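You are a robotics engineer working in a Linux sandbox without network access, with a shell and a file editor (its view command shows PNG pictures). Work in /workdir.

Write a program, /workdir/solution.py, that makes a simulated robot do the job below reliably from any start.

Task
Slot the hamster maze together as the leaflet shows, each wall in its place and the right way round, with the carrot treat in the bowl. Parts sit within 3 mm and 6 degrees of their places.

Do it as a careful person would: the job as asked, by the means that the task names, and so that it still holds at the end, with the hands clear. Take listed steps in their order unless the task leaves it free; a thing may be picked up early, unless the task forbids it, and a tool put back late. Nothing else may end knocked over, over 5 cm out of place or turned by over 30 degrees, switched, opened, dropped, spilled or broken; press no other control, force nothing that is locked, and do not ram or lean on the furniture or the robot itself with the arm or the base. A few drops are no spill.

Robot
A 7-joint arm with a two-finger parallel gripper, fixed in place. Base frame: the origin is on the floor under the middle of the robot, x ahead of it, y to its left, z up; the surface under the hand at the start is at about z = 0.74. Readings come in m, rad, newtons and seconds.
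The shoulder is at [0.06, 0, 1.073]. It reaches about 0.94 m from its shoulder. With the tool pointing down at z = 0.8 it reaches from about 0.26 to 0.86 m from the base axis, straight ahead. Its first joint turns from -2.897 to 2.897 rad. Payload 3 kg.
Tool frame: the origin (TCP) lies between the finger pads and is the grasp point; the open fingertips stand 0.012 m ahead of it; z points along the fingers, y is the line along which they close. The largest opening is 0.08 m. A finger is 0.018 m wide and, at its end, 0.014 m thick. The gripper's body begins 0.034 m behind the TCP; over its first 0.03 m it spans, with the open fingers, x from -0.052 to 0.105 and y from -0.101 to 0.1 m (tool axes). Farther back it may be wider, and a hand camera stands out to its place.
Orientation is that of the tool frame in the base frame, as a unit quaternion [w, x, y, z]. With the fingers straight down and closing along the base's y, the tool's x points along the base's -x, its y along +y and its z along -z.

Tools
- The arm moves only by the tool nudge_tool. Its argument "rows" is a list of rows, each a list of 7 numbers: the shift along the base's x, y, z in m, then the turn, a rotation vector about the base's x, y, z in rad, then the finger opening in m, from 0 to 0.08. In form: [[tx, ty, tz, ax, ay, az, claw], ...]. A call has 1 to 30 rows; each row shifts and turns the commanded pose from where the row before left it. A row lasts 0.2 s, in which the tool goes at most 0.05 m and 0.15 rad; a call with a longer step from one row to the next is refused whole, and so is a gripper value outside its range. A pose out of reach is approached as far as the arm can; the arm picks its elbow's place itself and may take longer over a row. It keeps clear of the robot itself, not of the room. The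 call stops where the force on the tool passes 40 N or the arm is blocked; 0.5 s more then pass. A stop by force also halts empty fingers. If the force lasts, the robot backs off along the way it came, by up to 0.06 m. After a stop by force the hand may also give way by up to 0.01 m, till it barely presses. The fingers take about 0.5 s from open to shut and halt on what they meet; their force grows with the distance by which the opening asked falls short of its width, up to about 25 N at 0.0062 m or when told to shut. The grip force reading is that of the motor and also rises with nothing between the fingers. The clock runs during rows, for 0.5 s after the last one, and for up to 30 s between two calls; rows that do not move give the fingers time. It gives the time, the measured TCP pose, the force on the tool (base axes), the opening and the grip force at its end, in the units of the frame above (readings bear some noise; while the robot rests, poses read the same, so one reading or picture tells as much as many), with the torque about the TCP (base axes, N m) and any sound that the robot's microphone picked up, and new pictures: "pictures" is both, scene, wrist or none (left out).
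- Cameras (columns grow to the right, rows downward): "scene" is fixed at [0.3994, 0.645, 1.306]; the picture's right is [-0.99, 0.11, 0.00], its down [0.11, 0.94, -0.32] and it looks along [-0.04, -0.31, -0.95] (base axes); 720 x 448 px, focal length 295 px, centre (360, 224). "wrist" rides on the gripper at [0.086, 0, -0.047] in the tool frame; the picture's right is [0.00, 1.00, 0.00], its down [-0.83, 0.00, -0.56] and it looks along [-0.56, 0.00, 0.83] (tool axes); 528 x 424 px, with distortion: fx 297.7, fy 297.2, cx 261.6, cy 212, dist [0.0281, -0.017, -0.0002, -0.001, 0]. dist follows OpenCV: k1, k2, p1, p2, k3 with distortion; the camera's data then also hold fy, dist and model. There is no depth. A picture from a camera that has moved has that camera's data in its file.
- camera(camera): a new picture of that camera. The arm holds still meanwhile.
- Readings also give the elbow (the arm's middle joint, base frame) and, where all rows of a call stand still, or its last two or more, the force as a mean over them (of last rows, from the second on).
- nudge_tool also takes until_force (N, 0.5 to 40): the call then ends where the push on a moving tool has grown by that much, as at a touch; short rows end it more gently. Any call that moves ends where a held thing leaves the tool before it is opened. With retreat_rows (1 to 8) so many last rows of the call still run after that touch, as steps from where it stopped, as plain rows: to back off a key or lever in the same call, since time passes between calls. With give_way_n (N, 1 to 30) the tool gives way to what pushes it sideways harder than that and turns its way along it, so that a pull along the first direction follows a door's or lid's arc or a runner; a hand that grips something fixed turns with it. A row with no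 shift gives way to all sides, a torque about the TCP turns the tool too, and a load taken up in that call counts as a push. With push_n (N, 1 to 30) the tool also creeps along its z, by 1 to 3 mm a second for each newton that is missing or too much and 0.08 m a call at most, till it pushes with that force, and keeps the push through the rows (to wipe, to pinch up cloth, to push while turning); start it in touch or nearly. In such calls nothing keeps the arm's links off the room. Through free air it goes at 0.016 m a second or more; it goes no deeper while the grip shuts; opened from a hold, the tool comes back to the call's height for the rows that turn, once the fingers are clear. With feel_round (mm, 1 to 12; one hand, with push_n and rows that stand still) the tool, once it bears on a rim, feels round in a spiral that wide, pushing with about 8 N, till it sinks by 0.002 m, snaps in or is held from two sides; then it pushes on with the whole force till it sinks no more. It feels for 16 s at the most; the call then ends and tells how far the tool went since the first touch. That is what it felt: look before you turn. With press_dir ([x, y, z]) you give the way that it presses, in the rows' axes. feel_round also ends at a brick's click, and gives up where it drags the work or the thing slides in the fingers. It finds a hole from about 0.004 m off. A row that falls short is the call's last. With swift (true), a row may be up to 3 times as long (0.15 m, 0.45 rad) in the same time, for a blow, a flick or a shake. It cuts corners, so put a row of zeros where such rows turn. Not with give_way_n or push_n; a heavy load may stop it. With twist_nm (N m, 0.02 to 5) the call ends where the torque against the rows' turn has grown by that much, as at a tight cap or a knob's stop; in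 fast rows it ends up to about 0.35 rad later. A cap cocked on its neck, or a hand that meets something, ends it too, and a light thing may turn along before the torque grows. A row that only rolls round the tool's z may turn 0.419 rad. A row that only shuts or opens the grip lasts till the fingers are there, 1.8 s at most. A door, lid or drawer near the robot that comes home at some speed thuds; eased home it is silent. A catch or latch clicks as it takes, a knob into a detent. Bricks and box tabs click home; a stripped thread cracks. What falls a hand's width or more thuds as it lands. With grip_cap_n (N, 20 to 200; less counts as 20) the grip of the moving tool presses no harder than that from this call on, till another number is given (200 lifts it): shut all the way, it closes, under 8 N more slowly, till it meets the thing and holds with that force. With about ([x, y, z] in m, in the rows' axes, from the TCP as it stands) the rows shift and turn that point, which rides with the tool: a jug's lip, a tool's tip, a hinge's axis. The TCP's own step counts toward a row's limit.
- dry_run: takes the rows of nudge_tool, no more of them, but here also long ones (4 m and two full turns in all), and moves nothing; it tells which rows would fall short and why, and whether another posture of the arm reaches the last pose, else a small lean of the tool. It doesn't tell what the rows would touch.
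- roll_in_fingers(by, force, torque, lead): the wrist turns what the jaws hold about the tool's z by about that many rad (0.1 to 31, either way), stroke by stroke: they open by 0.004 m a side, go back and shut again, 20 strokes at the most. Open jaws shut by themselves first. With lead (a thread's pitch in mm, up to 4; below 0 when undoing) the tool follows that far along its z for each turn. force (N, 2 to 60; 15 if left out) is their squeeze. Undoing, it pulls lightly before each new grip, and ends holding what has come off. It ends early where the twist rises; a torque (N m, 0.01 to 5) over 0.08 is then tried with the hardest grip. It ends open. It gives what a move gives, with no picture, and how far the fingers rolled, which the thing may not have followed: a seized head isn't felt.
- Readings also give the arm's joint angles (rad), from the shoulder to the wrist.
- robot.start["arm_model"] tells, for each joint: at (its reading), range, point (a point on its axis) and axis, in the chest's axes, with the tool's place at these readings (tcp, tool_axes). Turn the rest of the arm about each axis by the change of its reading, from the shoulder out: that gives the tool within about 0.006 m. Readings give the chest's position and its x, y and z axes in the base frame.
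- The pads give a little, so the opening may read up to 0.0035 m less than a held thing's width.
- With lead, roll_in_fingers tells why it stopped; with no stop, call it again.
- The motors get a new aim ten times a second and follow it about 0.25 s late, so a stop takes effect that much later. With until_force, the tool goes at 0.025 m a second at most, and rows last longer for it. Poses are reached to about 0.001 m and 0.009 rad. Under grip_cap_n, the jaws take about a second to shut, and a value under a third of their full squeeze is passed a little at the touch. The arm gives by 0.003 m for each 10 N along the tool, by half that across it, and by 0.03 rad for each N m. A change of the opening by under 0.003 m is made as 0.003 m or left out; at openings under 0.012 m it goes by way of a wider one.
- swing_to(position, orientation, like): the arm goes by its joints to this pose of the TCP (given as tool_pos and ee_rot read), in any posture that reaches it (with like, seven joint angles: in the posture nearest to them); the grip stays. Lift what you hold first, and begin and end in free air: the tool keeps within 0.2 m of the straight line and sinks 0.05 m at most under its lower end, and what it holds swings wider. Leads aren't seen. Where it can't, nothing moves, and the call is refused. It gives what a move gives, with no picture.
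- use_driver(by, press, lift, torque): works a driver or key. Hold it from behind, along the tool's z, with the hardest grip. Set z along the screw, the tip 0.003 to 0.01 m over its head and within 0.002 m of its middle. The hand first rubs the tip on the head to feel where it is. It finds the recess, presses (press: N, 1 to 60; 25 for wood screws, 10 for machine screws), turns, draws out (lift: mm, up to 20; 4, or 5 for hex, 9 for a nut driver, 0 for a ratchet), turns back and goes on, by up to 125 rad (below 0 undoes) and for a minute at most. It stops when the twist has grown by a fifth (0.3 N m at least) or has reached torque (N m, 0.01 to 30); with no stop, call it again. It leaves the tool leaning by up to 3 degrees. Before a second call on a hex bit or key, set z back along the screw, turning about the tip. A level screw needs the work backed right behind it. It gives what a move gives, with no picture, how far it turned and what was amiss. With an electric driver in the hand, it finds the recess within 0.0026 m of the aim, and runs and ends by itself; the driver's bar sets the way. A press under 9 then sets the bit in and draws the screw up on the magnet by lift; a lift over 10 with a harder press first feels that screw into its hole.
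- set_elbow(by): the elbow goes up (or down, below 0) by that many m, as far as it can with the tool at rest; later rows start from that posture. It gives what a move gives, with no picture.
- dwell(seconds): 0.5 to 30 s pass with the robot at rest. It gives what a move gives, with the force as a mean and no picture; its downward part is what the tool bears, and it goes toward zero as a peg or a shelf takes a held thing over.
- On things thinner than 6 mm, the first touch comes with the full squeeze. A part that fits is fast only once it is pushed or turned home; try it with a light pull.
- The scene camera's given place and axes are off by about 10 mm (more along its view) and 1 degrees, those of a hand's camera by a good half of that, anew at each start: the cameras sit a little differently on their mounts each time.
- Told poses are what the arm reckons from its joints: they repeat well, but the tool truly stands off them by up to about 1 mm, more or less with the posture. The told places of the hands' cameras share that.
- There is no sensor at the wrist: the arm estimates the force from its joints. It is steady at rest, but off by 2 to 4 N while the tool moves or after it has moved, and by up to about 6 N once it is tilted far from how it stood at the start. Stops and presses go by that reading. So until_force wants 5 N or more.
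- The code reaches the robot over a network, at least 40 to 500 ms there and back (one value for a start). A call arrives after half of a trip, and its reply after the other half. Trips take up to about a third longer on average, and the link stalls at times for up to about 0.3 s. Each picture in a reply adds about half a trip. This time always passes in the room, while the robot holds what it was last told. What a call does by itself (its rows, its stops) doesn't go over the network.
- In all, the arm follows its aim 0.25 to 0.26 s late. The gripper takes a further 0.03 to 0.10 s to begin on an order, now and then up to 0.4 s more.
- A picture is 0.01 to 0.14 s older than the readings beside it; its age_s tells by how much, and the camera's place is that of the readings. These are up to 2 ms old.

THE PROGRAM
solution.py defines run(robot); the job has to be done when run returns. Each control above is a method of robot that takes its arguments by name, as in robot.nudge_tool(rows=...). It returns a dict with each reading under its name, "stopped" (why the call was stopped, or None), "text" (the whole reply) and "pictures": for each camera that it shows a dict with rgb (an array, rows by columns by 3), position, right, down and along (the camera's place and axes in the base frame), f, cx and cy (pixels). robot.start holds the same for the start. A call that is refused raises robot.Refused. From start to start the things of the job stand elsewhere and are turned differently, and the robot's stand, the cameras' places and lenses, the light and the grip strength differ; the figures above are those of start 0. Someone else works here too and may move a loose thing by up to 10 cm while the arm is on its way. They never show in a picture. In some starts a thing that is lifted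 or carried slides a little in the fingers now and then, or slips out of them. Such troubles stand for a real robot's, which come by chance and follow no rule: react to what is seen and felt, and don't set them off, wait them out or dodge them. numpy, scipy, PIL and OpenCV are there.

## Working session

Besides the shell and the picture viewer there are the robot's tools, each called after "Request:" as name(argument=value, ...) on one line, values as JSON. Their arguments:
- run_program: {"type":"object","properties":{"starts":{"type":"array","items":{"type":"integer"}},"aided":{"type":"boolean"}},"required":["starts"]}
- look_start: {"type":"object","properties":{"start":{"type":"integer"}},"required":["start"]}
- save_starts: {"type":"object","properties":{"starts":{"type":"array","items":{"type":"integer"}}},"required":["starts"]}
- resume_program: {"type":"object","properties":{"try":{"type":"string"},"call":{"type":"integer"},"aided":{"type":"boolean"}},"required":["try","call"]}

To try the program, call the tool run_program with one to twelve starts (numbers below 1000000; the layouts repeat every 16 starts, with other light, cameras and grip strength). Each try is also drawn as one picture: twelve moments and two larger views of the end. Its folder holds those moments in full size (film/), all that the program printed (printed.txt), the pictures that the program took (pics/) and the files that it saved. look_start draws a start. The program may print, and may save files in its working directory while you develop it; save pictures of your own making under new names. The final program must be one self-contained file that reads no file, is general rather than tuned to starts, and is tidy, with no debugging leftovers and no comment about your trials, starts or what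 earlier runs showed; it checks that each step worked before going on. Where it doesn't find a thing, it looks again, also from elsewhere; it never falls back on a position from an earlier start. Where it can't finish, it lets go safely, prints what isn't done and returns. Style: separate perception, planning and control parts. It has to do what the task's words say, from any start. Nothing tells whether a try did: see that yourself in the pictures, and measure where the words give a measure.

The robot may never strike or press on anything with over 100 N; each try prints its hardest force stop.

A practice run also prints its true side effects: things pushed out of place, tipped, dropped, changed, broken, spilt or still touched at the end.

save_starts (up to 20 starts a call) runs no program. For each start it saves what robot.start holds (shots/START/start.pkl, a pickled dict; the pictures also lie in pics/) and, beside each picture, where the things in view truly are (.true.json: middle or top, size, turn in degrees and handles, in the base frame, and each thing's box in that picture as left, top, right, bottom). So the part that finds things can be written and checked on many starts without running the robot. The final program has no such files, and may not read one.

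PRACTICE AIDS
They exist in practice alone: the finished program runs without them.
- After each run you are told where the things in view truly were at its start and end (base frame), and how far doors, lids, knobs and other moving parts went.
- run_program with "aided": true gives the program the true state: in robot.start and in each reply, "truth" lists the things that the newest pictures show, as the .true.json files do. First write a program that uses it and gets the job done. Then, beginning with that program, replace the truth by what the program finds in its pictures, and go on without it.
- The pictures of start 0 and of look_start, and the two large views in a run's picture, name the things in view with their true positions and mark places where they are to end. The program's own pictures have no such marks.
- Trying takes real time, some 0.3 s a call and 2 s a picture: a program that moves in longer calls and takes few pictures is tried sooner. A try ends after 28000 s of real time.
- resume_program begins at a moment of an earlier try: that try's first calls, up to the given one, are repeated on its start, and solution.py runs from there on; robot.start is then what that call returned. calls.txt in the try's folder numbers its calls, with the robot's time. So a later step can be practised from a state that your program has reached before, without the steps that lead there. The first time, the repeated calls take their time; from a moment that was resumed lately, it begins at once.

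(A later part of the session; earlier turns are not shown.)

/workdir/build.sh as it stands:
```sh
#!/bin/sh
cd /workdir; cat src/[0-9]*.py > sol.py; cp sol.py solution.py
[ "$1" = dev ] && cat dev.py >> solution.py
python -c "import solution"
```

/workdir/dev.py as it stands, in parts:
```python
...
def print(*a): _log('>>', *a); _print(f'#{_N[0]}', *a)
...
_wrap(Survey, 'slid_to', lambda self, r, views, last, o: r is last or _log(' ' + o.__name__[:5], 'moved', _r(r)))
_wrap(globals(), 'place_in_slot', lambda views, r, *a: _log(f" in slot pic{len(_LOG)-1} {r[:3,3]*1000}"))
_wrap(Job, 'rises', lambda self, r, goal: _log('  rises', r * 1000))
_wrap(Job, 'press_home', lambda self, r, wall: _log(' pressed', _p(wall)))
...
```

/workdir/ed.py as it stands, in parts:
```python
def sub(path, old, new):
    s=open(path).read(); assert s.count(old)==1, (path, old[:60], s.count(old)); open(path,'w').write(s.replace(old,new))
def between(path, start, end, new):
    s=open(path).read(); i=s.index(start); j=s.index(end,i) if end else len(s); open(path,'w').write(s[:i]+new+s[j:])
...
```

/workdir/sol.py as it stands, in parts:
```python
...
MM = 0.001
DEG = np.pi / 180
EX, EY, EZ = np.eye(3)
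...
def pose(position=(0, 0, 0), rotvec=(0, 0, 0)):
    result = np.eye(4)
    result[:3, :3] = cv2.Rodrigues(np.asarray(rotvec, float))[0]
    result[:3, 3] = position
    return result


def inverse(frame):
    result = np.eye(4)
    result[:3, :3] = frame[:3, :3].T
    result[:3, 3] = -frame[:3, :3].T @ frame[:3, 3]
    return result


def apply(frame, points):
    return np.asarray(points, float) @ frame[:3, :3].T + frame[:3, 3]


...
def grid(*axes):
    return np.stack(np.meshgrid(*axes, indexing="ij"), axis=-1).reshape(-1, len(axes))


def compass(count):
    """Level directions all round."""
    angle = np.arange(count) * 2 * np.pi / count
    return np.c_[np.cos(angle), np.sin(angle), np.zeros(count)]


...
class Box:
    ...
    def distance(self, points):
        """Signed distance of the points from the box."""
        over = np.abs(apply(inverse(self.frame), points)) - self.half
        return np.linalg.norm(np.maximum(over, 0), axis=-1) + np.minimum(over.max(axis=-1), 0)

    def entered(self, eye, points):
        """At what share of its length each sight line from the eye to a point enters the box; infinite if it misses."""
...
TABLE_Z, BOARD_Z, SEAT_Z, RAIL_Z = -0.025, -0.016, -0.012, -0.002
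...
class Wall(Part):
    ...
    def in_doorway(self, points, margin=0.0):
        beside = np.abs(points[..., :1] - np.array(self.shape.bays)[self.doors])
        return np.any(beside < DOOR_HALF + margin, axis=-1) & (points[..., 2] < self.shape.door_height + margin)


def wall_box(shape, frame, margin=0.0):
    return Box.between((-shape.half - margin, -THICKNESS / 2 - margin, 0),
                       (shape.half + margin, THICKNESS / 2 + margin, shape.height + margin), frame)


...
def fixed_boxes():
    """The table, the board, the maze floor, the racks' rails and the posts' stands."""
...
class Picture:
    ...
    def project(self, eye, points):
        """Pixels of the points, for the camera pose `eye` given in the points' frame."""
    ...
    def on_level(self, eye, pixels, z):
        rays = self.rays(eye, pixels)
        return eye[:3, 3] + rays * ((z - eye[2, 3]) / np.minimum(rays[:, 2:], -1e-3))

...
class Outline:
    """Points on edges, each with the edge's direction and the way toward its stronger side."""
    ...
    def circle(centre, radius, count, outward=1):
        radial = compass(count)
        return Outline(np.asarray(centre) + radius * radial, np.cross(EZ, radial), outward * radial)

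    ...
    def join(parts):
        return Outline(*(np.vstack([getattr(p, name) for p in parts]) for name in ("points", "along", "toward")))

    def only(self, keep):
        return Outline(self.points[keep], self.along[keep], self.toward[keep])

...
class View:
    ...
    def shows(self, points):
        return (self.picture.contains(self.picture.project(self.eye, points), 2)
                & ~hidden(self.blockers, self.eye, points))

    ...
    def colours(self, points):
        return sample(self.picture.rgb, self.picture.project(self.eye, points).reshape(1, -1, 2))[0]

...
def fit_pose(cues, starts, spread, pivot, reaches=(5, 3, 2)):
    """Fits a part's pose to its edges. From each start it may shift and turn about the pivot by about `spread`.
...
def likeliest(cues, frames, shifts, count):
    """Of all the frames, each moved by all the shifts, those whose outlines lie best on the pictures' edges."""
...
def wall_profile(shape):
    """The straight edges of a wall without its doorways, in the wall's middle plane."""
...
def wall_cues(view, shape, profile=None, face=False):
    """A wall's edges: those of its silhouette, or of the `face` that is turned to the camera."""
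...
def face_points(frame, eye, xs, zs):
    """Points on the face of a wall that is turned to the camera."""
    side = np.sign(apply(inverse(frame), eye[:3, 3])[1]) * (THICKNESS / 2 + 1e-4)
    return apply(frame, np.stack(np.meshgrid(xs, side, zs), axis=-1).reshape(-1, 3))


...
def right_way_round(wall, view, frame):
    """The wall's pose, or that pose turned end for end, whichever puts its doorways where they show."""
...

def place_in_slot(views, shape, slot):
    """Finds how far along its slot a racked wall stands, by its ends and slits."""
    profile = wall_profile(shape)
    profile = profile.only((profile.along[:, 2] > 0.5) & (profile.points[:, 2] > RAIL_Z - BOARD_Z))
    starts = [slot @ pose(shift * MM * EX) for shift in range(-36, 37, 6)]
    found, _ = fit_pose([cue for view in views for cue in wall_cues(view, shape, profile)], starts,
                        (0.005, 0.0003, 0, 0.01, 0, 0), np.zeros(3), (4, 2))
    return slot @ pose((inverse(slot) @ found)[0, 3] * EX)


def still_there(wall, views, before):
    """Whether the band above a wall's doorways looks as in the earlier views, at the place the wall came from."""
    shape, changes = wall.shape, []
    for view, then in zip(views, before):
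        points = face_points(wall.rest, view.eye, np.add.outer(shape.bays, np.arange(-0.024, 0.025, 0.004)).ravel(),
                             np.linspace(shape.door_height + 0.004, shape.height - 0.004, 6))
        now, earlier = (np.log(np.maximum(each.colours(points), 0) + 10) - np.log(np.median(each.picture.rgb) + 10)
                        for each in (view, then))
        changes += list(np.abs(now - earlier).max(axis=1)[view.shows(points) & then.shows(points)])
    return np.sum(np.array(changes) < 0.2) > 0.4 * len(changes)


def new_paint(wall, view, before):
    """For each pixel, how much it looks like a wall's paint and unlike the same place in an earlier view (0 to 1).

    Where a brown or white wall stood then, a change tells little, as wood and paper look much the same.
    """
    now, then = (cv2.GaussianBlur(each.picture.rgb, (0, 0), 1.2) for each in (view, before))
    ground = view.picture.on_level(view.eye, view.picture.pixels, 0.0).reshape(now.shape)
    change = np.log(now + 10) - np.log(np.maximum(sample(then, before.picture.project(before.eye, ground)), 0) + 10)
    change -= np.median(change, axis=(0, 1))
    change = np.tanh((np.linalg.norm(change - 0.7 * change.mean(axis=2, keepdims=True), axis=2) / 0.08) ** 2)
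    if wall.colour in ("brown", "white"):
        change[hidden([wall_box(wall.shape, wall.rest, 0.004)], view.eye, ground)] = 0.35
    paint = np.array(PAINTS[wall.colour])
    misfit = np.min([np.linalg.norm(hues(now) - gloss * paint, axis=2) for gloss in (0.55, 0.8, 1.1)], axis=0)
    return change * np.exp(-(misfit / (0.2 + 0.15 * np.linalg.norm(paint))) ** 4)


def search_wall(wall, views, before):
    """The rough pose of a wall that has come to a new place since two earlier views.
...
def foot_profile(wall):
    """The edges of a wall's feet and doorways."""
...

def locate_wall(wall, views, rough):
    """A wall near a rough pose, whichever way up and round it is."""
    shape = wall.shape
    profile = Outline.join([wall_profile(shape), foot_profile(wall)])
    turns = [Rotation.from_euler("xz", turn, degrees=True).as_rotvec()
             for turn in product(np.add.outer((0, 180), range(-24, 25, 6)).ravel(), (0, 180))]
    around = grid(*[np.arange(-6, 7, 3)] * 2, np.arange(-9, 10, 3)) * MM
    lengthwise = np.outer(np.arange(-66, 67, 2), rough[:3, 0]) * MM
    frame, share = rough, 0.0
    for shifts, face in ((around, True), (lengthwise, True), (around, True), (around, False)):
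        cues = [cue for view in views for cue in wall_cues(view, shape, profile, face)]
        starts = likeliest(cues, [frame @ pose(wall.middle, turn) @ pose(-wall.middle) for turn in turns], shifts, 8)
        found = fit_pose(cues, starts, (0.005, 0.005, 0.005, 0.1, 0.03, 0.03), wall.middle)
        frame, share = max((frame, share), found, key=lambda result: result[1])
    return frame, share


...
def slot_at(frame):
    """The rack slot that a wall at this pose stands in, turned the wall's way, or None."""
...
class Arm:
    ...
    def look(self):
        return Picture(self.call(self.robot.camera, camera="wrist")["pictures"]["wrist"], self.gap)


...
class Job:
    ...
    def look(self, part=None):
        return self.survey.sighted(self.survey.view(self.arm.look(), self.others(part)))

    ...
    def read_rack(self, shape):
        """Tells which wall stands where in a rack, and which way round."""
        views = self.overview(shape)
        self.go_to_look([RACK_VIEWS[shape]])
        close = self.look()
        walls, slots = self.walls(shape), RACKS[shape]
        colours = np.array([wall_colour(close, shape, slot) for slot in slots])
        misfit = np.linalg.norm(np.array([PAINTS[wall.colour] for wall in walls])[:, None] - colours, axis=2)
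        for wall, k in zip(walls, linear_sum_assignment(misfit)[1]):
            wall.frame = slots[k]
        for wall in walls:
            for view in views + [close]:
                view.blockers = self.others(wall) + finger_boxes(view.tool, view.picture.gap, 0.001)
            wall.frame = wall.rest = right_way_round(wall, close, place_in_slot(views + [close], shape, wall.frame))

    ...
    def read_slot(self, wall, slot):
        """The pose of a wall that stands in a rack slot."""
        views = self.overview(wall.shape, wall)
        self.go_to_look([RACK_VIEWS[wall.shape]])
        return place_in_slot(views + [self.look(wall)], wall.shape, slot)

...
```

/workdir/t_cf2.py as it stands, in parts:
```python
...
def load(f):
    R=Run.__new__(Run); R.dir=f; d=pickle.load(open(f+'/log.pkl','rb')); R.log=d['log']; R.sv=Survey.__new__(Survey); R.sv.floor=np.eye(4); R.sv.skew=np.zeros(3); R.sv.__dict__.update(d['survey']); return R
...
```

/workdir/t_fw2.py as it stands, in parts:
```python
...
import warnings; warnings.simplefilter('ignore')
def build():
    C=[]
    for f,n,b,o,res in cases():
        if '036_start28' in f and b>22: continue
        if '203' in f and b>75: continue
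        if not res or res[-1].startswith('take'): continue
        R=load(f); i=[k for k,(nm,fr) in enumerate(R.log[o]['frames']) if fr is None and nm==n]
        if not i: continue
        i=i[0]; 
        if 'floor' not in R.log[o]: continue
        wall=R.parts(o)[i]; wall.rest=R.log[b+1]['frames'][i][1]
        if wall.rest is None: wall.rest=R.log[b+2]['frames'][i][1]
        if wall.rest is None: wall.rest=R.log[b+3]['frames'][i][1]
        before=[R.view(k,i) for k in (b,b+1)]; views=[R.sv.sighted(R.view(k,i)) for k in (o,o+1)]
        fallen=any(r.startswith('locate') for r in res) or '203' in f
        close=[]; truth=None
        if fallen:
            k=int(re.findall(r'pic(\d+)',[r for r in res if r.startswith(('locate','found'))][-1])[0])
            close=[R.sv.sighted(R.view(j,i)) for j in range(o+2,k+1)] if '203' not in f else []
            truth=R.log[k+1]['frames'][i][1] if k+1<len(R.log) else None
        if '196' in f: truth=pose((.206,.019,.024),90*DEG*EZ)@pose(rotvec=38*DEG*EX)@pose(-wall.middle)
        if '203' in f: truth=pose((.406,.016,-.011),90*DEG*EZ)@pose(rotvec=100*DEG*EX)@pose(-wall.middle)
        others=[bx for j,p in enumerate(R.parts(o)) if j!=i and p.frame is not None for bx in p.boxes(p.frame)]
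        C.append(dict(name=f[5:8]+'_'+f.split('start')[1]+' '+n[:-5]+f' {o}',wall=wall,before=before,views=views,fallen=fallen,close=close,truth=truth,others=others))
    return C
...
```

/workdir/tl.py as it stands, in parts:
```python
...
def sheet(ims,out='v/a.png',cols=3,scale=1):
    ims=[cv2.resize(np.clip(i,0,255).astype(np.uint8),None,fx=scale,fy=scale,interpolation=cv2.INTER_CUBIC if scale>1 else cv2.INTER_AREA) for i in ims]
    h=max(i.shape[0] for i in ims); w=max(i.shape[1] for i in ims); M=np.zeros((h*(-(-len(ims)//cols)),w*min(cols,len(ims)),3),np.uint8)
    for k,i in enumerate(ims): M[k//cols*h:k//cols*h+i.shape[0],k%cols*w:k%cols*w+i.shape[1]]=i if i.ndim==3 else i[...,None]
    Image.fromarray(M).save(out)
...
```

```bash
cd /workdir; cat src/50_plan.py | sed -n '/^def slot_at/,$p'
```

```text
def slot_at(frame):
    """The rack slot that a wall at this pose stands in, turned the wall's way, or None."""
    for slot, turn in product(RACKS[LONG] + RACKS[CROSS], (0, np.pi)):
        slot = slot @ pose(rotvec=turn * EZ)
        (along, across, up), (roll, pitch, yaw) = difference(inverse(slot) @ frame, np.eye(4))
        upright = abs(roll) < 8 * DEG and max(abs(pitch), abs(yaw)) < DEG
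        if upright and abs(along) < 0.06 and max(abs(across), abs(up)) < 0.003:
            return slot
    return None


def free_slots(wall, obstacles):
    """The poses in which a wall can be stood in its rack."""
    slots = [slot @ pose(rotvec=turn * EZ) for slot in RACKS[wall.shape] for turn in (0, np.pi)]
    return [slot for slot in slots
            if all(box.distance(box_points(wall_box(wall.shape, slot), 0.01)).min() > 0.008 for box in obstacles)]


def open_width(part):
    return part.width + (0.020 if isinstance(part, Wall) else 0.016)


def way_out(part):
    """The first shift of a gripped part. A leaning post may reach through a doorway and is drawn out lengthwise."""
    leaning = isinstance(part, Post) and 15 * DEG < tilt(part.frame) < 70 * DEG
    return 0.09 * part.frame[:3, 2] if leaning else 0.015 * EZ


def way_up(tool, opening, load, obstacles):
    """The small sideways shift after which the hand and its load (a box in the tool frame) rise past everything."""
    def room(shift):
        gaps = [distance_from(obstacles, points + shift + rise * EZ).min() for rise in np.arange(0.005, 0.12, 0.015)]
        return min(*gaps, 0.005) - 0.1 * np.linalg.norm(shift)

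    points = apply(tool, np.vstack([HAND_POINTS, finger_points(opening), box_points(load, 0.004)]))
    return max(0 * EZ, *0.009 * compass(8), key=room)


def strain(tool, openings, obstacles, reach, margin=0.006):
    """What it costs to be tight for room, at arm's length, or with the wrist so straight that it may flip over.

    It is infinite where the hand can't get to.
    """
    room = room_for_hand(tool, openings, obstacles, margin) if -tool[2, 2] > np.cos(STEEPEST_LEAN) else -1
    postures = [reach.joints(shifted(tool, rise * EZ)) for rise in (0, 0.13)] if room >= 0 else [None]
    if any(joints is None for joints in postures):
        return np.inf
    elbow, twist, wrist = postures[0][3:6]
    return 0.5 * max(0.0, 1 - room / 0.005) + 10 * max(0.0, 0.95 - elbow) + 3 * max(0.0, 0.25 - wrist * np.cos(twist))


def feasible(tool, openings, obstacles, reach, margin=0.006):
    return strain(tool, openings, obstacles, reach, margin) < np.inf


def awkward(tool, reach):
    """What it costs to have the wrist turned far, or the tool leaning."""
    lean = np.arccos(-np.clip(tool[2, 2], -1, 1))
    return 0.25 * (reach.roll(tool) + 0.8) ** 2 + lean / (60 * DEG) + 3 * abs(tool[2, 1])


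def plan_carry(part, candidates, goals, obstacles, reach):
    """The best hold with which the part can be taken and set at one of the goals: (hold, goal) or None."""
    best_cost, best = np.inf, None
    for cost, hold in sorted(((cost + awkward(part.frame @ hold, reach), hold) for cost, hold in candidates),
                             key=lambda item: item[0]):
        if cost >= best_cost:
            break
        cost += strain(part.frame @ hold, (open_width(part), part.width), obstacles, reach)
        for goal in sorted(goals, key=lambda goal: awkward(goal @ hold, reach)):
            total = cost + 0.3 * awkward(goal @ hold, reach)
            if total >= best_cost:
                break
            total += strain(goal @ hold, [part.width + LOOSE], obstacles, reach)
            if total < best_cost:
                best_cost, best = total, (hold, as_held(part, goal, hold))
    return best


def edge_hold(cost, frame, x, z, width, yaw=0, roll=0, leans=(0, 8)):
    """Holds of a lying wall by two edges that are `width` apart, on either side of the spot (x, z) on its face.

    Each is (cost, the tool's pose, the tool's pose in the wall's frame, width).
    """
    up, depth = np.sign(frame[2, 1]), max(0.002, (width / 2 + 0.008) * np.sin(abs(roll) * DEG))
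    tips = pose((x, up * THICKNESS / 2, z), -up * 90 * DEG * EX) @ pose(-depth * EZ, roll * DEG * EY)
    for turn, lean in product((0, 180), np.unique(np.outer((-1, 1), leans))):
        corner = np.sign(lean) * FINGER_HALF * (abs(lean) > 15)
        hold = tips @ tool_down(np.zeros(3), (yaw + turn) * DEG, lean * DEG) @ pose((-corner, 0, -FINGERTIP))
        yield cost + abs(abs(lean) - leans[0]) / 10, frame @ hold, hold, width


def edge_holds(wall, _):
    """Firm holds of a lying wall: by an end and the doorway next to it, or by its top and foot if it is low enough."""
    shape = wall.shape
    leg = shape.half - shape.bays[-1] - DOOR_HALF
    ends = (-1, wall.doors[0]), (1, wall.doors[-1])
    for (side, door), z in product(ends, np.arange(0.004, shape.door_height - 0.027, 0.004)):
        if door:
            yield from edge_hold(0, wall.frame, side * (shape.half - leg / 2), z, leg)
    for x in np.arange(-0.096, 0.1, 0.012):
        if shape.height < WIDE_OPEN - 0.006 and not wall.in_doorway(x * EX, -0.002):
            yield from edge_hold(1 + abs(x) / 0.1, wall.frame, x, shape.height / 2, shape.height, 90)


def lying(frame):
    return abs(frame[2, 1]) > 0.8


def pressed(shape, frame, spot, obstacles):
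    """The pose into which a lying wall tips when a spot on it is pressed down."""
    card = grid(np.linspace(MM - shape.half, shape.half - MM, 54), [0], np.linspace(MM, shape.height - MM, 21))
    under, sky = apply(frame, card) - THICKNESS / 2 * EZ, 100.0
    drops = (np.array([box.entered(sky * EZ, under) for box in obstacles]) - 1) * sky
    drops = np.where(drops > -THICKNESS, drops, np.inf).min(axis=0).clip(max=0.1)
    *slope, drop = linprog(-EZ, np.c_[(card - spot)[:, ::2], np.ones(len(card))], drops, bounds=(None, None)).x
    return shifted(turned(frame, np.cross(EZ, frame[:3, :3:2] @ slope), apply(frame, spot)), -drop * EZ)


def slit_holds(wall, obstacles):
    """Holds of a lying wall for which the tool is tilted, so that one fingertip's edge can be pressed into a slit.

    The other finger goes on the wall's end next to the slit, or on the long edge across from the slit's mouth.
    """
    shape, (low, high) = wall.shape, wall.shape.slot_span
    inward = 1 if low == 0 else -1
    bottom, edge = (high, shape.height) if low == 0 else (low, 0.0)
    for slot in shape.slots:
        frame = pressed(shape, wall.frame, (slot, 0, bottom - inward * 0.013), obstacles)
        cost = np.linalg.norm(difference(frame, wall.frame)[1]) / (8 * DEG)
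        if abs(slot) < 0.07:
            z, width = (bottom + edge) / 2, abs(edge - bottom)
            yield from edge_hold(cost + abs(slot) / 0.04, frame, slot, z, width, 90, leans=(35, 28))
            continue
        tab, side = shape.half - abs(slot) - THICKNESS / 2, np.sign(slot)
        for z in bottom - inward * np.arange(0.012, high - low, 0.003):
            frame = pressed(shape, wall.frame, (slot - side * 0.008, 0, z), obstacles)
            cost = abs(z - (low + high) / 2) / 0.01 + np.linalg.norm(difference(frame, wall.frame)[1]) / (8 * DEG)
            for roll in (30, 26, 22, 18):
                yield from edge_hold(cost + (30 - roll) / 8, frame, side * (shape.half - 0.007), z, tab, 0, side * roll)


def edge_opening(width):
    return min(width + 0.012, WIDE_OPEN)


def trestle_places(wall, floor):
    """Poses for a lying wall on top of the full cross rack or the maze's long walls, with its top edge jutting out."""
    if wall.shape is LONG:
        edges = [pose((RACKS[CROSS][2][0, 3], -CROSS.half, BOARD_Z + CROSS.height))]
    else:
        x, y, z = LONG.half + 0.02, np.mean(GROOVE_Y), SEAT_Z + LONG.height
        edges = [floor @ pose((side * x, y, z), side * 90 * DEG * EZ) for side in (-1, 1)]
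    over = pose(rotvec=np.pi * (wall.frame[2, 1] < 0) * EZ)
    return [edge @ pose(THICKNESS / 2 * EZ, 90 * DEG * EX) @ over @ pose(-wall.shape.height * EZ) for edge in edges]


def plan_lifting(candidates, places, obstacles, reach):
    """The best way to lift a lying wall by its edges to one of the places: (tool pose, hold, width, place) or None."""
    for _, tool, hold, width in sorted(candidates, key=lambda item: item[0] + awkward(item[1], reach)):
        if feasible(tool, (edge_opening(width), width), obstacles, reach, 0.002):
            for place in places():
                if feasible(shifted(place, 0.004 * EZ) @ hold, [width + LOOSE], obstacles, reach, 0.002):
                    return tool, hold, width, place
    return None


def plan_pinch(wall, slots, obstacles, reach):
    """How to take a fallen wall by its faces at its top edge, for one of the slots. The tool may be steeper than it.

    Returns the tool's pose as the jaws shut, their opening before, and the hold that results as they rise, or None.
    """
    shape, axis = wall.shape, np.cross(wall.frame[:3, 2], wall.frame[:3, 1] * np.sign(wall.frame[2, 1]))
    places = shape.bays + shape.slots + tuple(np.outer((-1, 1), shape.half + np.array([-0.005, 0.0])).flat)
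    candidates = product(np.array([20, 11]) * MM, np.array([0, 12, 24, 28, 32, 36, 40]) * DEG, places,
                         np.array([0, 15, -15, 30, -30]) * DEG, (90 * DEG, -90 * DEG))
    ranked = sorted(candidates, key=lambda c: -c[0] / 0.004 + c[1] / 0.3 + abs(c[2]) / 0.1 + abs(c[3]) / 0.3)
    for depth, skew, x, lean, yaw in ranked:
        hold = tool_down((x, 0, shape.height - depth), yaw, lean)
        tool = turned(wall.frame @ hold, skew * axis, apply(wall.frame, hold[:3, 3]))
        opening = open_width(wall) + 0.035 * np.sin(skew)
        if wall.in_doorway(hold[:3, 3] - EZ * FINGERTIP / np.cos(skew), 0.002) or not clears(wall, hold):
            continue
        if (feasible(tool, (opening, wall.width), obstacles, reach)
                and any(feasible(slot @ hold, [wall.width + LOOSE], obstacles, reach) for slot in slots)):
            return tool, opening, hold
    return None


def plan_shoves(wall, obstacles, reach):
    """Ways to push a fallen wall with shut fingers, the shortest first: (first tool pose, last, where the wall ends).

    A wall that leans is only pushed lengthwise.
    """
    def gaps(shift):
        return np.array([box.distance(card + shift).min() for box in obstacles])

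    shape, frame, found = wall.shape, wall.frame, []
    card = box_points(wall_box(shape, frame), 0.002)
    least = np.minimum(gaps(0), 0) - 0.0009
    leans = np.array([0, 15, -15, 30, -30]) * DEG
    halves = np.array([shape.half * EX, shape.height / 2 * EZ])
    for (out, across), side in product((halves, halves[::-1]) if lying(frame) else (halves,), (-1, 1)):
        way = -side * unit(frame[:3, :3] @ out * (1, 1, 0))
        touches = []
        for lean, share, yaw in product(leans, (0, 0.3, -0.3, 0.6, -0.6), (0, 180, 90, -90)):
            spot = wall.middle + side * out + share * across
            tip = apply(frame, spot)
            tip[2] = max(tip[2] - 0.006, ground_level(tip) + 0.0016 + FINGER_HALF * abs(np.sin(lean)))
            tip -= (FINGER_HALF if yaw % 180 else 0.014) * way
            tool = tool_down(tip, np.arctan2(way[1], way[0]) + yaw * DEG, lean) @ pose(-FINGERTIP * EZ)
            first = shifted(tool, -RUN_UP * way)
            if not wall.in_doorway(spot) and feasible(first, [0.0], obstacles + wall.boxes(frame), reach):
                touches.append(tool)
        for length in np.arange(1, 12) * 0.012:
            touches = [tool for tool in touches if feasible(shifted(tool, length * way), [0.0], obstacles, reach)]
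            end = shifted(frame, length * way)
            end = pressed(shape, end, wall.middle, obstacles) if lying(frame) else end
            falls = (apply(frame, wall.middle) - apply(end, wall.middle))[2] > 0.02
            if not touches or falls or np.any(gaps(length * way) < least):
                break
            found.append((length, shifted(touches[0], -RUN_UP * way), shifted(touches[0], length * way), end))
    return [shove for _, *shove in sorted(found, key=lambda item: item[0])]


def openness(wall, frame, others):
    """How far from the other parts the freest stretch of a wall is."""
    return distance_from(others, apply(frame, wall.middle + np.outer(wall.shape.slots, EX))).max()


def plan_tipping(bowl, obstacles, reach):
    """A hold and a goal that turn a bowl which is not upright far enough for it to fall onto its next side."""
    candidates = [(back / 10, shifted(tool_down(bowl.middle, yaw, lean * DEG), back * MM * bowl.frame[2, :3]))
                  for yaw, lean, back in product((0, np.pi), range(-180, 180, 5), (3, 8))]
    middle = apply(bowl.frame, bowl.middle)
    goal = shifted(turned(bowl.frame, -60 * DEG * bowl.frame[:3, 0], middle), 0.006 * EZ)
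    return plan_carry(bowl, candidates, [goal], obstacles, reach)


def slides(part, obstacles):
    """The ways in which a part can be slid, as lists of poses, those that end most in the open first.

    A lying post swings about its tip, and never over a step, from which it would roll away; other parts go straight.
    """
    def room(frame):
        return min(box.distance(apply(frame, body)).min() for box in standing + [LEAFLET_ROOM])

    if isinstance(part, Post):
        ways = [[turned(part.frame, side * turn * DEG * EZ) for turn in range(0, 100, 10)]
                for side in (-1, 1)]
    else:
        ways = [[shifted(part.frame, length * MM * way) for length in range(0, 160, 10)] for way in compass(24)]
    box = part.boxes(np.eye(4))[-1]
    body, start, found = box_points(box, 0.01), (part.frame @ box.frame)[:3, 3], []
    bottom = apply(part.frame, body)[:, 2].min()
    standing = [box for box in obstacles if box_points(box, np.inf)[:, 2].max() > bottom + 0.005]
    for way in ways:
        for count, frame in enumerate(way[1:], 2):
            end = apply(frame, body).mean(axis=0)
            if room(frame) < min(room(part.frame), 0.003) - MM or end[1] < min(start[1], TABLE_EDGE_Y + 0.04):
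                break
            drop = ground_level(start) - ground_level(end + 0.02 * unit(end - start))
            if drop and isinstance(part, Post):
                break
            found.append((0.3 * np.linalg.norm(end - start) + abs(drop) - min(room(frame), 0.07), way[:count]))
    return [way for _, way in sorted(found, key=lambda item: item[0]) if len(way) > 2]


def plan_rakes(part, post, obstacles, reach):
    """Ways to slide a small part with a post's tip, in or behind it: (hold, the post's poses, where the part ends)."""
    inside = isinstance(part, Bowl) and tilt(part.frame) < 20 * DEG
    if isinstance(part, Post):
        contacts, radius = np.outer((0.09, 0.07), EZ), POST_RADIUS
    else:
        contacts, radius = [part.middle], 0.6 * part.width
    upright = [(cost, hold) for cost, hold in holds(post) if cost == 0]
    for way, contact in product(slides(part, obstacles), contacts):
        points = np.array([apply(frame, contact) for frame in way])
        back = np.full(len(way), POST_RADIUS - BOWL_BORE if inside else POST_RADIUS + radius)
        back[0] = 0 if inside else back[0] + 0.0025
        tips = points - back[:, None] * unit(np.gradient(points, axis=0)) - min(radius / 2, 0.006) * EZ
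        if min(box.distance(tips + POST_RADIUS * EZ).min() for box in obstacles) > POST_RADIUS + 0.0007:
            goals = [pose(tips[0], turn * DEG * EZ) for turn in range(0, 360, 30)]
            plan = plan_carry(post, upright, goals, obstacles, reach)
            if plan:
                yield plan[0], [shifted(plan[1], tip - tips[0]) for tip in tips], way[-1]


def resting_places(post, obstacles):
    """Free places on the board where a post can be laid down."""
    places = [axis_frame((x, y, BOARD_Z + 0.006), unit(way + 0.04 * EZ)) @ pose(-post.middle)
              for x, y in ((-0.215, -0.115), (0.215, -0.135), (0.3, -0.135)) for way in compass(12)]
    axis = np.linspace(0, POST_HEIGHT, 12)[:, None] * EZ
    return [place for place in places if all(ground_level(point) == BOARD_Z for point in apply(place, axis))
            and all(box.distance(apply(place, axis) + 0.008 * EZ).min() > 0.01 for box in obstacles)]
```

```bash
cd /workdir; cat ed.py; cat > t_fw4.py <<'E'
from tl import *
import warnings; warnings.simplefilter('ignore')
from multiprocessing import Pool
def skyline(boxes):
    cell, corner, sky = 0.002, np.array([-0.62, -0.3, 0]), 100.0
    ground = corner + cell * np.stack(np.meshgrid(range(620), range(300), 0, indexing="ij"), axis=-1)[:, :, 0]
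    tops = sky * (1 - np.min([box.entered(sky * EZ, ground) for box in boxes], axis=0))
    tops = ndimage.maximum_filter(tops.clip(min=-0.1), 3)
    return lambda points: ndimage.map_coordinates(tops, (points - corner).T[:2] / cell, order=0, mode="nearest").T

def search2(wall, views, before, obstacles, seed=0, W=2000):
    shape, random = wall.shape, np.random.default_rng(seed)
    points = grid(np.linspace(-1, 1, 29) * (shape.half + 0.005), [0], np.linspace(-0.005, shape.height + 0.005, 7))
    card = (wall_box(shape, np.eye(4)).distance(points) < 0) & ~wall.in_doorway(points)
    paints, depths = [new_paint(wall, *pair) for pair in zip(views, before)], [view.depths() for view in views]
    body = grid(np.linspace(-1, 1, 31) * shape.half, [0], np.linspace(0, shape.height, 11))
    body = body[~wall.in_doorway(body)]
    inner = (np.abs(body[:,0])<shape.half-.01)&(np.abs(body[:,2]-shape.height/2)<shape.height/2-.01)
    tops = skyline(obstacles); ways=compass(8)
    def unrest(middles, turns):
        arms = np.einsum("nij,mj->nmi", turns.as_matrix(), body - wall.middle)
        gaps = (middles[:, None] + arms)[..., 2] - tops(middles[:, None] + arms)
        hover = np.maximum(gaps[..., None], arms @ ways.T).min(axis=1).max(axis=1)
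        return np.maximum(hover - 0.004, 0), np.mean(gaps[:, inner] < -0.004, axis=1)
    def scores(middles, turns, spread):
        places = middles[:, None] + np.einsum("nij,mj->nmi", turns.as_matrix(), points - wall.middle)
        hover, sunk = unrest(middles, turns)
        total = -(W * hover + 150 * sunk)
        for view, paint, depth in zip(views, paints, depths):
            pixels = np.clip(view.picture.project(view.eye, places) + 0.5, 0, view.picture.size - 1)
            column, row = np.moveaxis(np.int32(pixels), -1, 0)
            seen = np.linalg.norm(places - view.eye[:3, 3], axis=2) < depth[row, column] + 0.004
            total = total + np.sum(np.where(card, seen * (paint[row, column] - 0.3), -0.7 * paint[row, column]), axis=1)
        return total
    patches = cv2.GaussianBlur(paints[0], (0, 0), 6).ravel() ** 4
    pixels = views[0].picture.pixels.reshape(-1, 2)[random.choice(len(patches), 12000, p=patches / patches.sum())]
    middles = views[0].picture.on_level(views[0].eye, pixels, random.uniform(TABLE_Z, 0.08, (len(pixels), 1)))
    turns = Rotation.from_euler("xz", random.uniform(-np.pi, np.pi, (len(pixels), 2)))
    for spread in 0.7 ** np.arange(9):
        s=scores(middles, turns, spread); best = np.argsort(-s)[:int(20 + 280 * spread)]
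        middles, turns = middles[np.resize(best, 4000)], turns[np.resize(best, 4000)]
        noise = spread * random.normal(size=(4000, 6)) * (np.arange(4000) >= len(best))[:, None]
        middles, turns = middles + 0.012 * noise[:, :3], turns * Rotation.from_rotvec(noise[:, 3:] * (0.3, 0.08, 0.08))
    return pose(middles[0], turns[0].as_rotvec()) @ pose(-wall.middle), s.max()
def errs(w,f,t):
    d=apply(inverse(t),apply(f,w.middle))-w.middle; n=np.arccos(min(1,abs(f[:3,1]@t[:3,1])))/DEG; a=np.arccos(min(1,abs(f[:3,0]@t[:3,0])))/DEG
    return f"{np.round(d*1000).astype(int)} n{n:.0f} a{a:.0f}"
def one(c):
    w=c['wall']; t0=time.time(); a=search_wall(w,c['views'],c['before']); t1=time.time(); b,s=search2(w,c['views'],c['before'],c['others']+fixed_boxes())
    return f"{c['name']:26s} old {errs(w,a,c['truth']):26s} new {errs(w,b,c['truth']):26s} {s:.0f} {t1-t0:.0f}s {time.time()-t1:.0f}s"
if __name__=='__main__':
    C=[c for c in pickle.load(open('fw.pkl','rb')) if c['fallen'] and c['truth'] is not None]
    print('\n'.join(Pool(4).map(one,C)))
    ims=[]
    for c in C:
        if '196' in c['name'] or '203' in c['name']: ims+=[new_paint(c['wall'],*p)*255 for p in zip(c['views'],c['before'])]
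    sheet(ims,cols=4,scale=.6)
E
OMP_NUM_THREADS=1 python t_fw4.py
```

```text
def sub(path, old, new):
    s=open(path).read(); assert s.count(old)==1, (path, old[:60], s.count(old)); open(path,'w').write(s.replace(old,new))
def between(path, start, end, new):
    s=open(path).read(); i=s.index(start); j=s.index(end,i) if end else len(s); open(path,'w').write(s[:i]+new+s[j:])
B,K,S,P,L,A,J=('src/'+n+'.py' for n in '10_base 20_kit 30_see 40_parts 50_plan 60_arm 70_job'.split())
042_130 blue long 37       old [ 2  0 -1] n4 a1           new [3 2 0] n3 a1              145 10s 17s
043_147 pink cross 96      old [0 0 0] n3 a1              new [0 0 1] n4 a2              136 10s 17s
044_158 blue long 37       old [ 2 -3  2] n3 a1           new [ 2 -2  2] n3 a1           144 10s 17s
046_170 brown cross 77     old [ 1 15  1] n24 a1          new [ 0 27 11] n25 a12         145 10s 19s
054_196 brown cross 104    old [-3  6 23] n36 a7          new [ 3 -8 17] n33 a0          133 9s 15s
054_197 red cross 72       old [ 0 -2  0] n1 a0           new [ 0 -1  0] n1 a1           113 9s 13s
054_203 brown cross 78     old [72 31 16] n22 a25         new [85 -1 41] n15 a9          85 9s 14s
```

View /workdir/v/a.png

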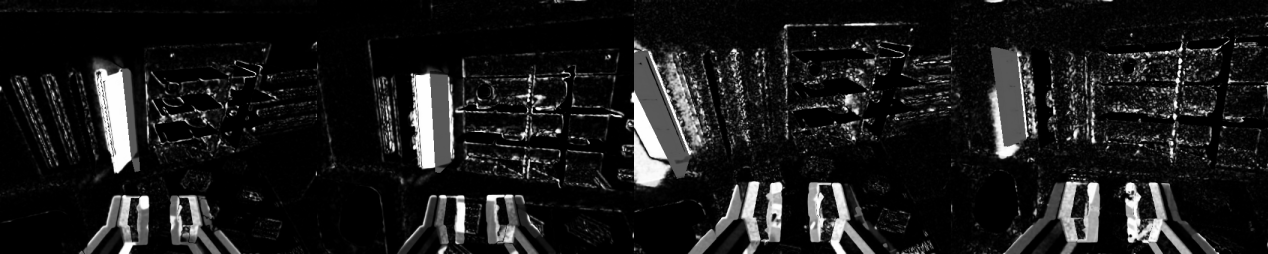

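```bash
cd /workdir; python - <<'E'
from ed import *
sub('t_fw4.py',"""            total = total + np.sum(np.where(card, seen * (paint[row, column] - 0.3), -0.7 * paint[row, column]), axis=1)
""","""            sight = middles - view.eye[:3, 3]
            area = np.abs(np.sum(turns.apply(EY) * sight, axis=1)) * 0.16 / np.linalg.norm(sight, axis=1) ** 3
            seen &= np.all((pixels > 0) & (pixels < view.picture.size - 1), axis=-1)
            total = total + area * np.sum(seen * np.where(card, paint[row, column] - 0.3, -RING * paint[row, column]), axis=1)
""")
sub('t_fw4.py',"seed=0, W=2000","seed=0, W=2000, RING=0")
sub('t_fw4.py',"cv2.GaussianBlur(paints[0], (0, 0), 6)","cv2.GaussianBlur(paints[0] * (depths[0] > 0.2), (0, 0), 6)")
between('t_fw4.py',"def one(c)","if __name__","""def one(c):
    w=c['wall']; r=[search2(w,c['views'],c['before'],c['others']+fixed_boxes(),0,W,RING) for W,RING in ((0,0),(2000,0),(2000,.4))]
    return f"{c['name']:26s} "+' | '.join(f"{errs(w,b,c['truth']):22s} {s:.0f}" for b,s in r)
""")
sub('t_fw2.py',"rotvec=38*DEG*EX","rotvec=ROLL*DEG*EX"); sub('t_fw2.py',"def build","ROLL=38\ndef build")
E
python - <<'E'
from tl import *
C=pickle.load(open('fw.pkl','rb')); ims=[]
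for c in C:
    if '196' in c['name'] or '203' in c['name']:
        w=c['wall']; P=apply(c['truth'],Outline.join([wall_profile(w.shape),foot_profile(w)]).points)
        for v in c['views']:
            im=v.picture.rgb.copy()
            for x,y in v.picture.project(v.eye,P): cv2.circle(im,(int(x),int(y)),1,(255,0,255),-1)
            ims.append(im[20:300,:300])
sheet(ims,cols=4)
E
OMP_NUM_THREADS=1 python t_fw4.py | head -8; python - <<'E'
E
```

```text
042_130 blue long 37       [ -6 -10  -7] n13 a2   100 | [-5 -7 -6] n12 a3      99 | [ 2 -2 -4] n11 a0      97
043_147 pink cross 96      [-3 -6  8] n8 a2       134 | [-3 -4  7] n10 a3      134 | [-3 -4  1] n9 a2       128
044_158 blue long 37       [ 5 -6  8] n12 a0      132 | [2 0 0] n12 a1         130 | [2 0 0] n12 a1         126
046_170 brown cross 77     [16 33 17] n13 a0      134 | [ 7  9 13] n17 a5      128 | [ 6  8 12] n16 a4      119
054_196 brown cross 104    [-14  13  24] n51 a1   129 | [-7  5 17] n8 a8       110 | [-6  4 16] n7 a8       101
054_197 red cross 72       [ 2 -2  5] n7 a1       140 | [ 2 -3  5] n7 a2       139 | [ 1 -3  1] n6 a2       133
054_203 brown cross 78     [ -4  23 -33] n48 a2   62 | [52 19 -6] n36 a23     46 | [69  0 36] n28 a2      44
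```

```bash
cd /workdir; cat > t_fw5.py <<'E'
from t_fw4 import *
def wide(wall,views,rough):
    profile = Outline.join([wall_profile(wall.shape), foot_profile(wall)])
    cues = [cue for view in views for cue in wall_cues(view, wall.shape, profile, True)]
    middle=apply(rough,wall.middle)
    frames=[pose(middle)@pose(rotvec=Rotation.from_matrix(wall.rest[:3,:3]).as_rotvec())@pose(rotvec=r*DEG*EX)@pose(-wall.middle) for r in range(0,360,6)]
    across=wall.rest[:3,1]
    shifts=np.array([a*MM*across+(z*MM-middle[2])*EZ for a in range(-42,43,3) for z in range(-22,40,3)])
    return likeliest(cues,frames,shifts,4)
def one(c):
    w=c['wall']; t0=time.time(); views=c['views']+c['close']; rough=search_wall(w,c['views'],c['before']); t0=time.time()
    H=wide(w,views,rough); t1=time.time(); f,s=locate_wall(w,views,H[0])
    return f"{c['name']:26s} {len(views)} "+' | '.join(errs(w,b,c['truth']) for b in H[:3])+f" -> {errs(w,f,c['truth'])} {s:.2f} {t1-t0:.0f}s {time.time()-t1:.0f}s", f
if __name__=='__main__':
    C=[c for c in pickle.load(open('fw.pkl','rb')) if c['fallen'] and c['truth'] is not None and '197' not in c['name']]
    res=Pool(4).map(one,C); print('\n'.join(r[0] for r in res)); ims=[]
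    for c,(_,f) in zip(C,res):
      if '196' in c['name'] or '203' in c['name']:
        w=c['wall']; P=apply(f,Outline.join([wall_profile(w.shape),foot_profile(w)]).points); print(apply(f,w.middle)*1000,np.arctan2(f[2,1],f[2,2])/DEG)
        for v in c['views']:
            im=v.picture.rgb.copy()
            for x,y in v.picture.project(v.eye,P): cv2.circle(im,(int(x),int(y)),1,(255,0,255),-1)
            ims.append(im[20:300,:300])
    sheet(ims,cols=4)
E
OMP_NUM_THREADS=1 python t_fw5.py
```

```text
042_130 blue long 37       4 [ 2  0 -1] n0 a1 | [ 2  0 -1] n6 a1 | [ 2  3 -1] n12 a1 -> [0 0 0] n0 a0 0.66 5s 13s
043_147 pink cross 96      4 [0 1 0] n0 a1 | [0 1 0] n6 a1 | [ 0 -2  0] n6 a1 -> [0 0 0] n0 a0 0.90 5s 9s
044_158 blue long 37       4 [ 2 -2  1] n1 a0 | [  2  12 -56] n49 a0 | [ 2 -6  6] n1 a0 -> [0 0 0] n0 a0 0.79 5s 11s
046_170 brown cross 77     4 [ 1  2 -2] n0 a0 | [ 1  2 -2] n6 a0 | [ 1  5 -2] n6 a0 -> [0 0 0] n0 a0 0.85 4s 10s
054_196 brown cross 104    6 [-3  3  0] n10 a0 | [-3  1 -2] n4 a0 | [-3  5  2] n4 a0 -> [0 0 0] n2 a0 0.88 3s 7s
054_203 brown cross 78     2 [72 -1 -9] n2 a0 | [72 -8 -2] n4 a0 | [72 -4 -8] n4 a0 -> [ 1  0 -3] n10 a1 0.86 1s 3s
[206.34  18.95  23.93] -39.92690339087338
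[403.49  17.17 -10.68] 109.78240670832687
```

View /workdir/v/a.png

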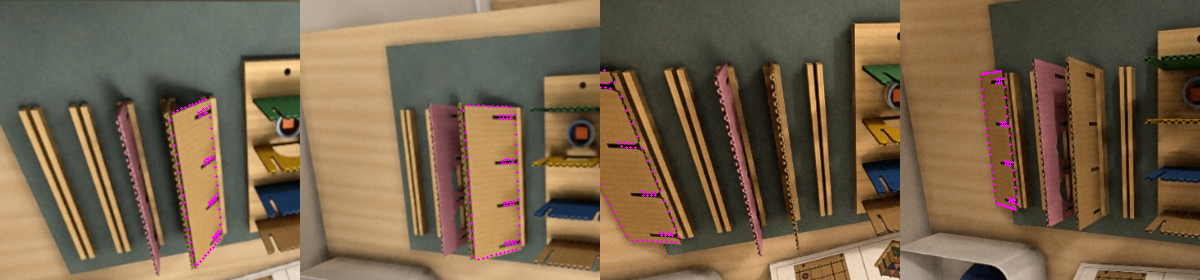

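```bash
cd /workdir; python - <<'E'
from ed import *
between(P,"def place_in_slot","def new_paint",'''def place_in_slot(views, shape, slot):
    """Finds how far along its slot a racked wall stands, by its ends and slits. Also gives their share found."""
    profile = wall_profile(shape)
    profile = profile.only((profile.along[:, 2] > 0.5) & (profile.points[:, 2] > RAIL_Z - BOARD_Z))
    starts = [slot @ pose(shift * MM * EX) for shift in range(-36, 37, 6)]
    found, share = fit_pose([cue for view in views for cue in wall_cues(view, shape, profile)], starts,
                            (0.005, 0.0003, 0, 0.01, 0, 0), np.zeros(3), (4, 2))
    return slot @ pose((inverse(slot) @ found)[0, 3] * EX), share


def still_there(wall, views, before):
    """Whether a wall stands in the slot it came from: its edges show there, and its upper band looks as it did."""
    shape, changes = wall.shape, []
    for view, then in zip(views, before):
        points = face_points(wall.rest, view.eye, np.add.outer(shape.bays, np.arange(-0.024, 0.025, 0.004)).ravel(),
                             np.linspace(shape.door_height + 0.004, shape.height - 0.004, 6))
        now, earlier = (np.log(np.maximum(each.colours(points), 0) + 10) - np.log(np.median(each.picture.rgb) + 10)
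                        for each in (view, then))
        changes += list(np.abs(now - earlier).max(axis=1)[view.shows(points) & then.shows(points)])
    return (np.sum(np.array(changes) < 0.2) > 0.3 * len(changes)
            and place_in_slot(views, shape, slot_at(wall.rest))[1] > 0.45)


''')
sub(P,'''def locate_wall(wall, views, rough):
    """A wall near a rough pose, whichever way up and round it is."""
    shape = wall.shape
    profile = Outline.join([wall_profile(shape), foot_profile(wall)])
''','''def whole_wall_cues(wall, views, face=True):
    profile = Outline.join([wall_profile(wall.shape), foot_profile(wall)])
    return [cue for view in views for cue in wall_cues(view, wall.shape, profile, face)]


def sweep_wall(wall, views, near, reach, yaws=(0,)):
    """The rough pose of a wall by its edges alone, if it runs about the same way as a pose up to `reach` beside it."""
    middle, yaw = apply(near, wall.middle) * (1, 1, 0), np.arctan2(near[1, 0], near[0, 0])
    frames = [pose(middle, (yaw + turn * DEG) * EZ) @ pose(rotvec=roll * DEG * EX) @ pose(-wall.middle)
              for turn in yaws for roll in range(0, 360, 6)]
    shifts = grid([0], np.arange(-reach, reach + MM, 0.003), np.arange(TABLE_Z, 0.078, 0.003))
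    return likeliest(whole_wall_cues(wall, views), frames, apply(pose(rotvec=yaw * EZ), shifts), 1)[0]


def locate_wall(wall, views, rough):
    """A wall near a rough pose, whichever way up and round it is."""
''')
sub(P,"""        cues = [cue for view in views for cue in wall_cues(view, shape, profile, face)]
        starts = likeliest(cues, [frame @""","""        cues = whole_wall_cues(wall, views, face)
        starts = likeliest(cues, [frame @""")
sub(J,"right_way_round(wall, close, place_in_slot(views + [close], shape, wall.frame))","right_way_round(wall, close, place_in_slot(views + [close], shape, wall.frame)[0])")
sub(J,"""            wall.frame = wall.rest = right_way_round(wall, close, place_in_slot(views + [close], shape, wall.frame)[0])
""","""            frame, _ = place_in_slot(views + [close], shape, wall.frame)
            wall.frame = wall.rest = right_way_round(wall, close, frame)
""")
sub(J,"return place_in_slot(views + [self.look(wall)], wall.shape, slot)","return place_in_slot(views + [self.look(wall)], wall.shape, slot)[0]")
sub('dev.py','{r[:3,3]*1000}"))\n_wrap(Job, \'rises\'','{r[0][:3,3]*1000} {r[1]:.2f}"))\n_wrap(Job, \'rises\'')
E
./build.sh dev; cat > t_fw6.py <<'E'
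from t_fw4 import *
def one(c):
    w=c['wall']; V=c['views']; out=f"{c['name']:26s} f{int(c['fallen'])} still {int(still_there(w,V,c['before']))} {place_in_slot(V,w.shape,slot_at(w.rest))[1]:.2f} "
    t=c['truth'] if c['truth'] is not None else w.rest
    if not c['fallen'] and '190' not in c['name']: return out
    t0=time.time(); a=search_wall(w,V,c['before'])
    for r in (a,sweep_wall(w,V,w.rest,.075),sweep_wall(w,V,a,.03,(-6,-3,0,3,6))):
        f,s=locate_wall(w,V,r); out+=f"| {errs(w,f,t)} {s:.2f} "
    return out+f"{time.time()-t0:.0f}s"
if __name__=='__main__':
    C=pickle.load(open('fw.pkl','rb'))
    print('\n'.join(Pool(4).map(one,C,1)))
E
OMP_NUM_THREADS=1 python t_fw6.py
```

```text
023_102 blue long 49       f0 still 1 0.55 
024_121 brown cross 82     f1 still 0 0.24 | [ 12 179 -19] n90 a0 0.81 | [ -4 -10 -38] n42 a0 0.66 | [ 12 179 -19] n90 a0 0.82 42s
024_123 green long 45      f1 still 0 0.21 | [-11  42 -25] n89 a0 0.78 | [  4  -1 -57] n6 a0 0.59 | [-11  42 -25] n90 a0 0.77 57s
036_28 blue long 24        f0 still 1 0.58 
041_28 green long 49       f0 still 1 0.74 
042_127 pink cross 128     f0 still 1 0.58 
042_130 blue long 30       f0 still 1 0.57 
042_130 blue long 37       f1 still 0 0.24 | [ 0  1 -3] n1 a1 0.70 | [-306   33 -127] n89 a1 0.72 | [ 0  1 -3] n1 a1 0.69 57s
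043_147 brown cross 83     f0 still 1 0.69 
043_147 pink cross 96      f1 still 0 0.38 | [0 0 0] n0 a0 0.91 | [ -7   7 -85] n66 a1 0.47 | [0 0 0] n0 a0 0.92 48s
044_145 yellow long 64     f0 still 1 0.67 
044_145 red cross 84       f0 still 1 0.54 
044_158 blue long 37       f1 still 0 0.21 | [0 0 0] n0 a0 0.79 | [ -5 -13 -21] n34 a0 0.56 | [0 0 0] n0 a0 0.83 49s
046_170 brown cross 77     f1 still 0 0.26 | [0 0 0] n0 a0 0.84 | [ -4  17 -41] n47 a0 0.68 | [ 0 -1 -1] n9 a1 0.77 43s
053_184 green long 53      f0 still 1 0.73 
053_184 brown cross 88     f0 still 1 0.77 
053_190 brown long 50      f0 still 1 0.78 | [121 291 -28] n82 a82 0.37 | [-15  75 -14] n24 a0 0.79 | [117 284   1] n80 a79 0.75 45s
053_190 green long 75      f0 still 1 0.62 | [-14   7  -9] n5 a1 0.61 | [ -9 -51 -51] n3 a0 0.62 | [-8 33 -9] n30 a0 0.58 55s
053_190 green long 88      f0 still 1 0.70 | [-2  0 11] n1 a0 0.59 | [-13 -51 -51] n3 a0 0.65 | [-26  36 -22] n30 a0 0.70 53s
053_190 green long 100     f0 still 1 0.62 | [ 2 -2 15] n2 a0 0.59 | [ -5 -44 -56] n1 a0 0.71 | [-12  36 -21] n30 a0 0.59 53s
053_190 green long 108     f0 still 0 0.28 | [-12   4  10] n1 a2 0.58 | [-11 -39 -17] n1 a0 0.67 | [ 0 27 14] n32 a2 0.57 56s
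053_193 brown cross 86     f0 still 1 0.73 
054_196 brown cross 104    f1 still 0 0.41 | [0 0 0] n2 a0 0.91 | [0 0 0] n2 a0 0.91 | [0 0 0] n2 a0 0.91 45s
054_197 red cross 72       f1 still 0 0.20 | [0 0 0] n0 a0 0.70 | [143  49 316] n50 a30 0.55 | [ 0 -1  0] n3 a0 0.71 28s
054_199 green long 51      f0 still 1 0.72 
054_201 brown long 41      f0 still 1 0.74 
054_201 red cross 87       f0 still 1 0.52 
054_202 brown cross 82     f0 still 1 0.65 
054_203 brown cross 78     f1 still 0 0.29 | [79 28  7] n24 a28 0.28 | [  2 -21 -18] n38 a0 0.67 | [ 76 -13  13] n24 a15 0.36 23s
```

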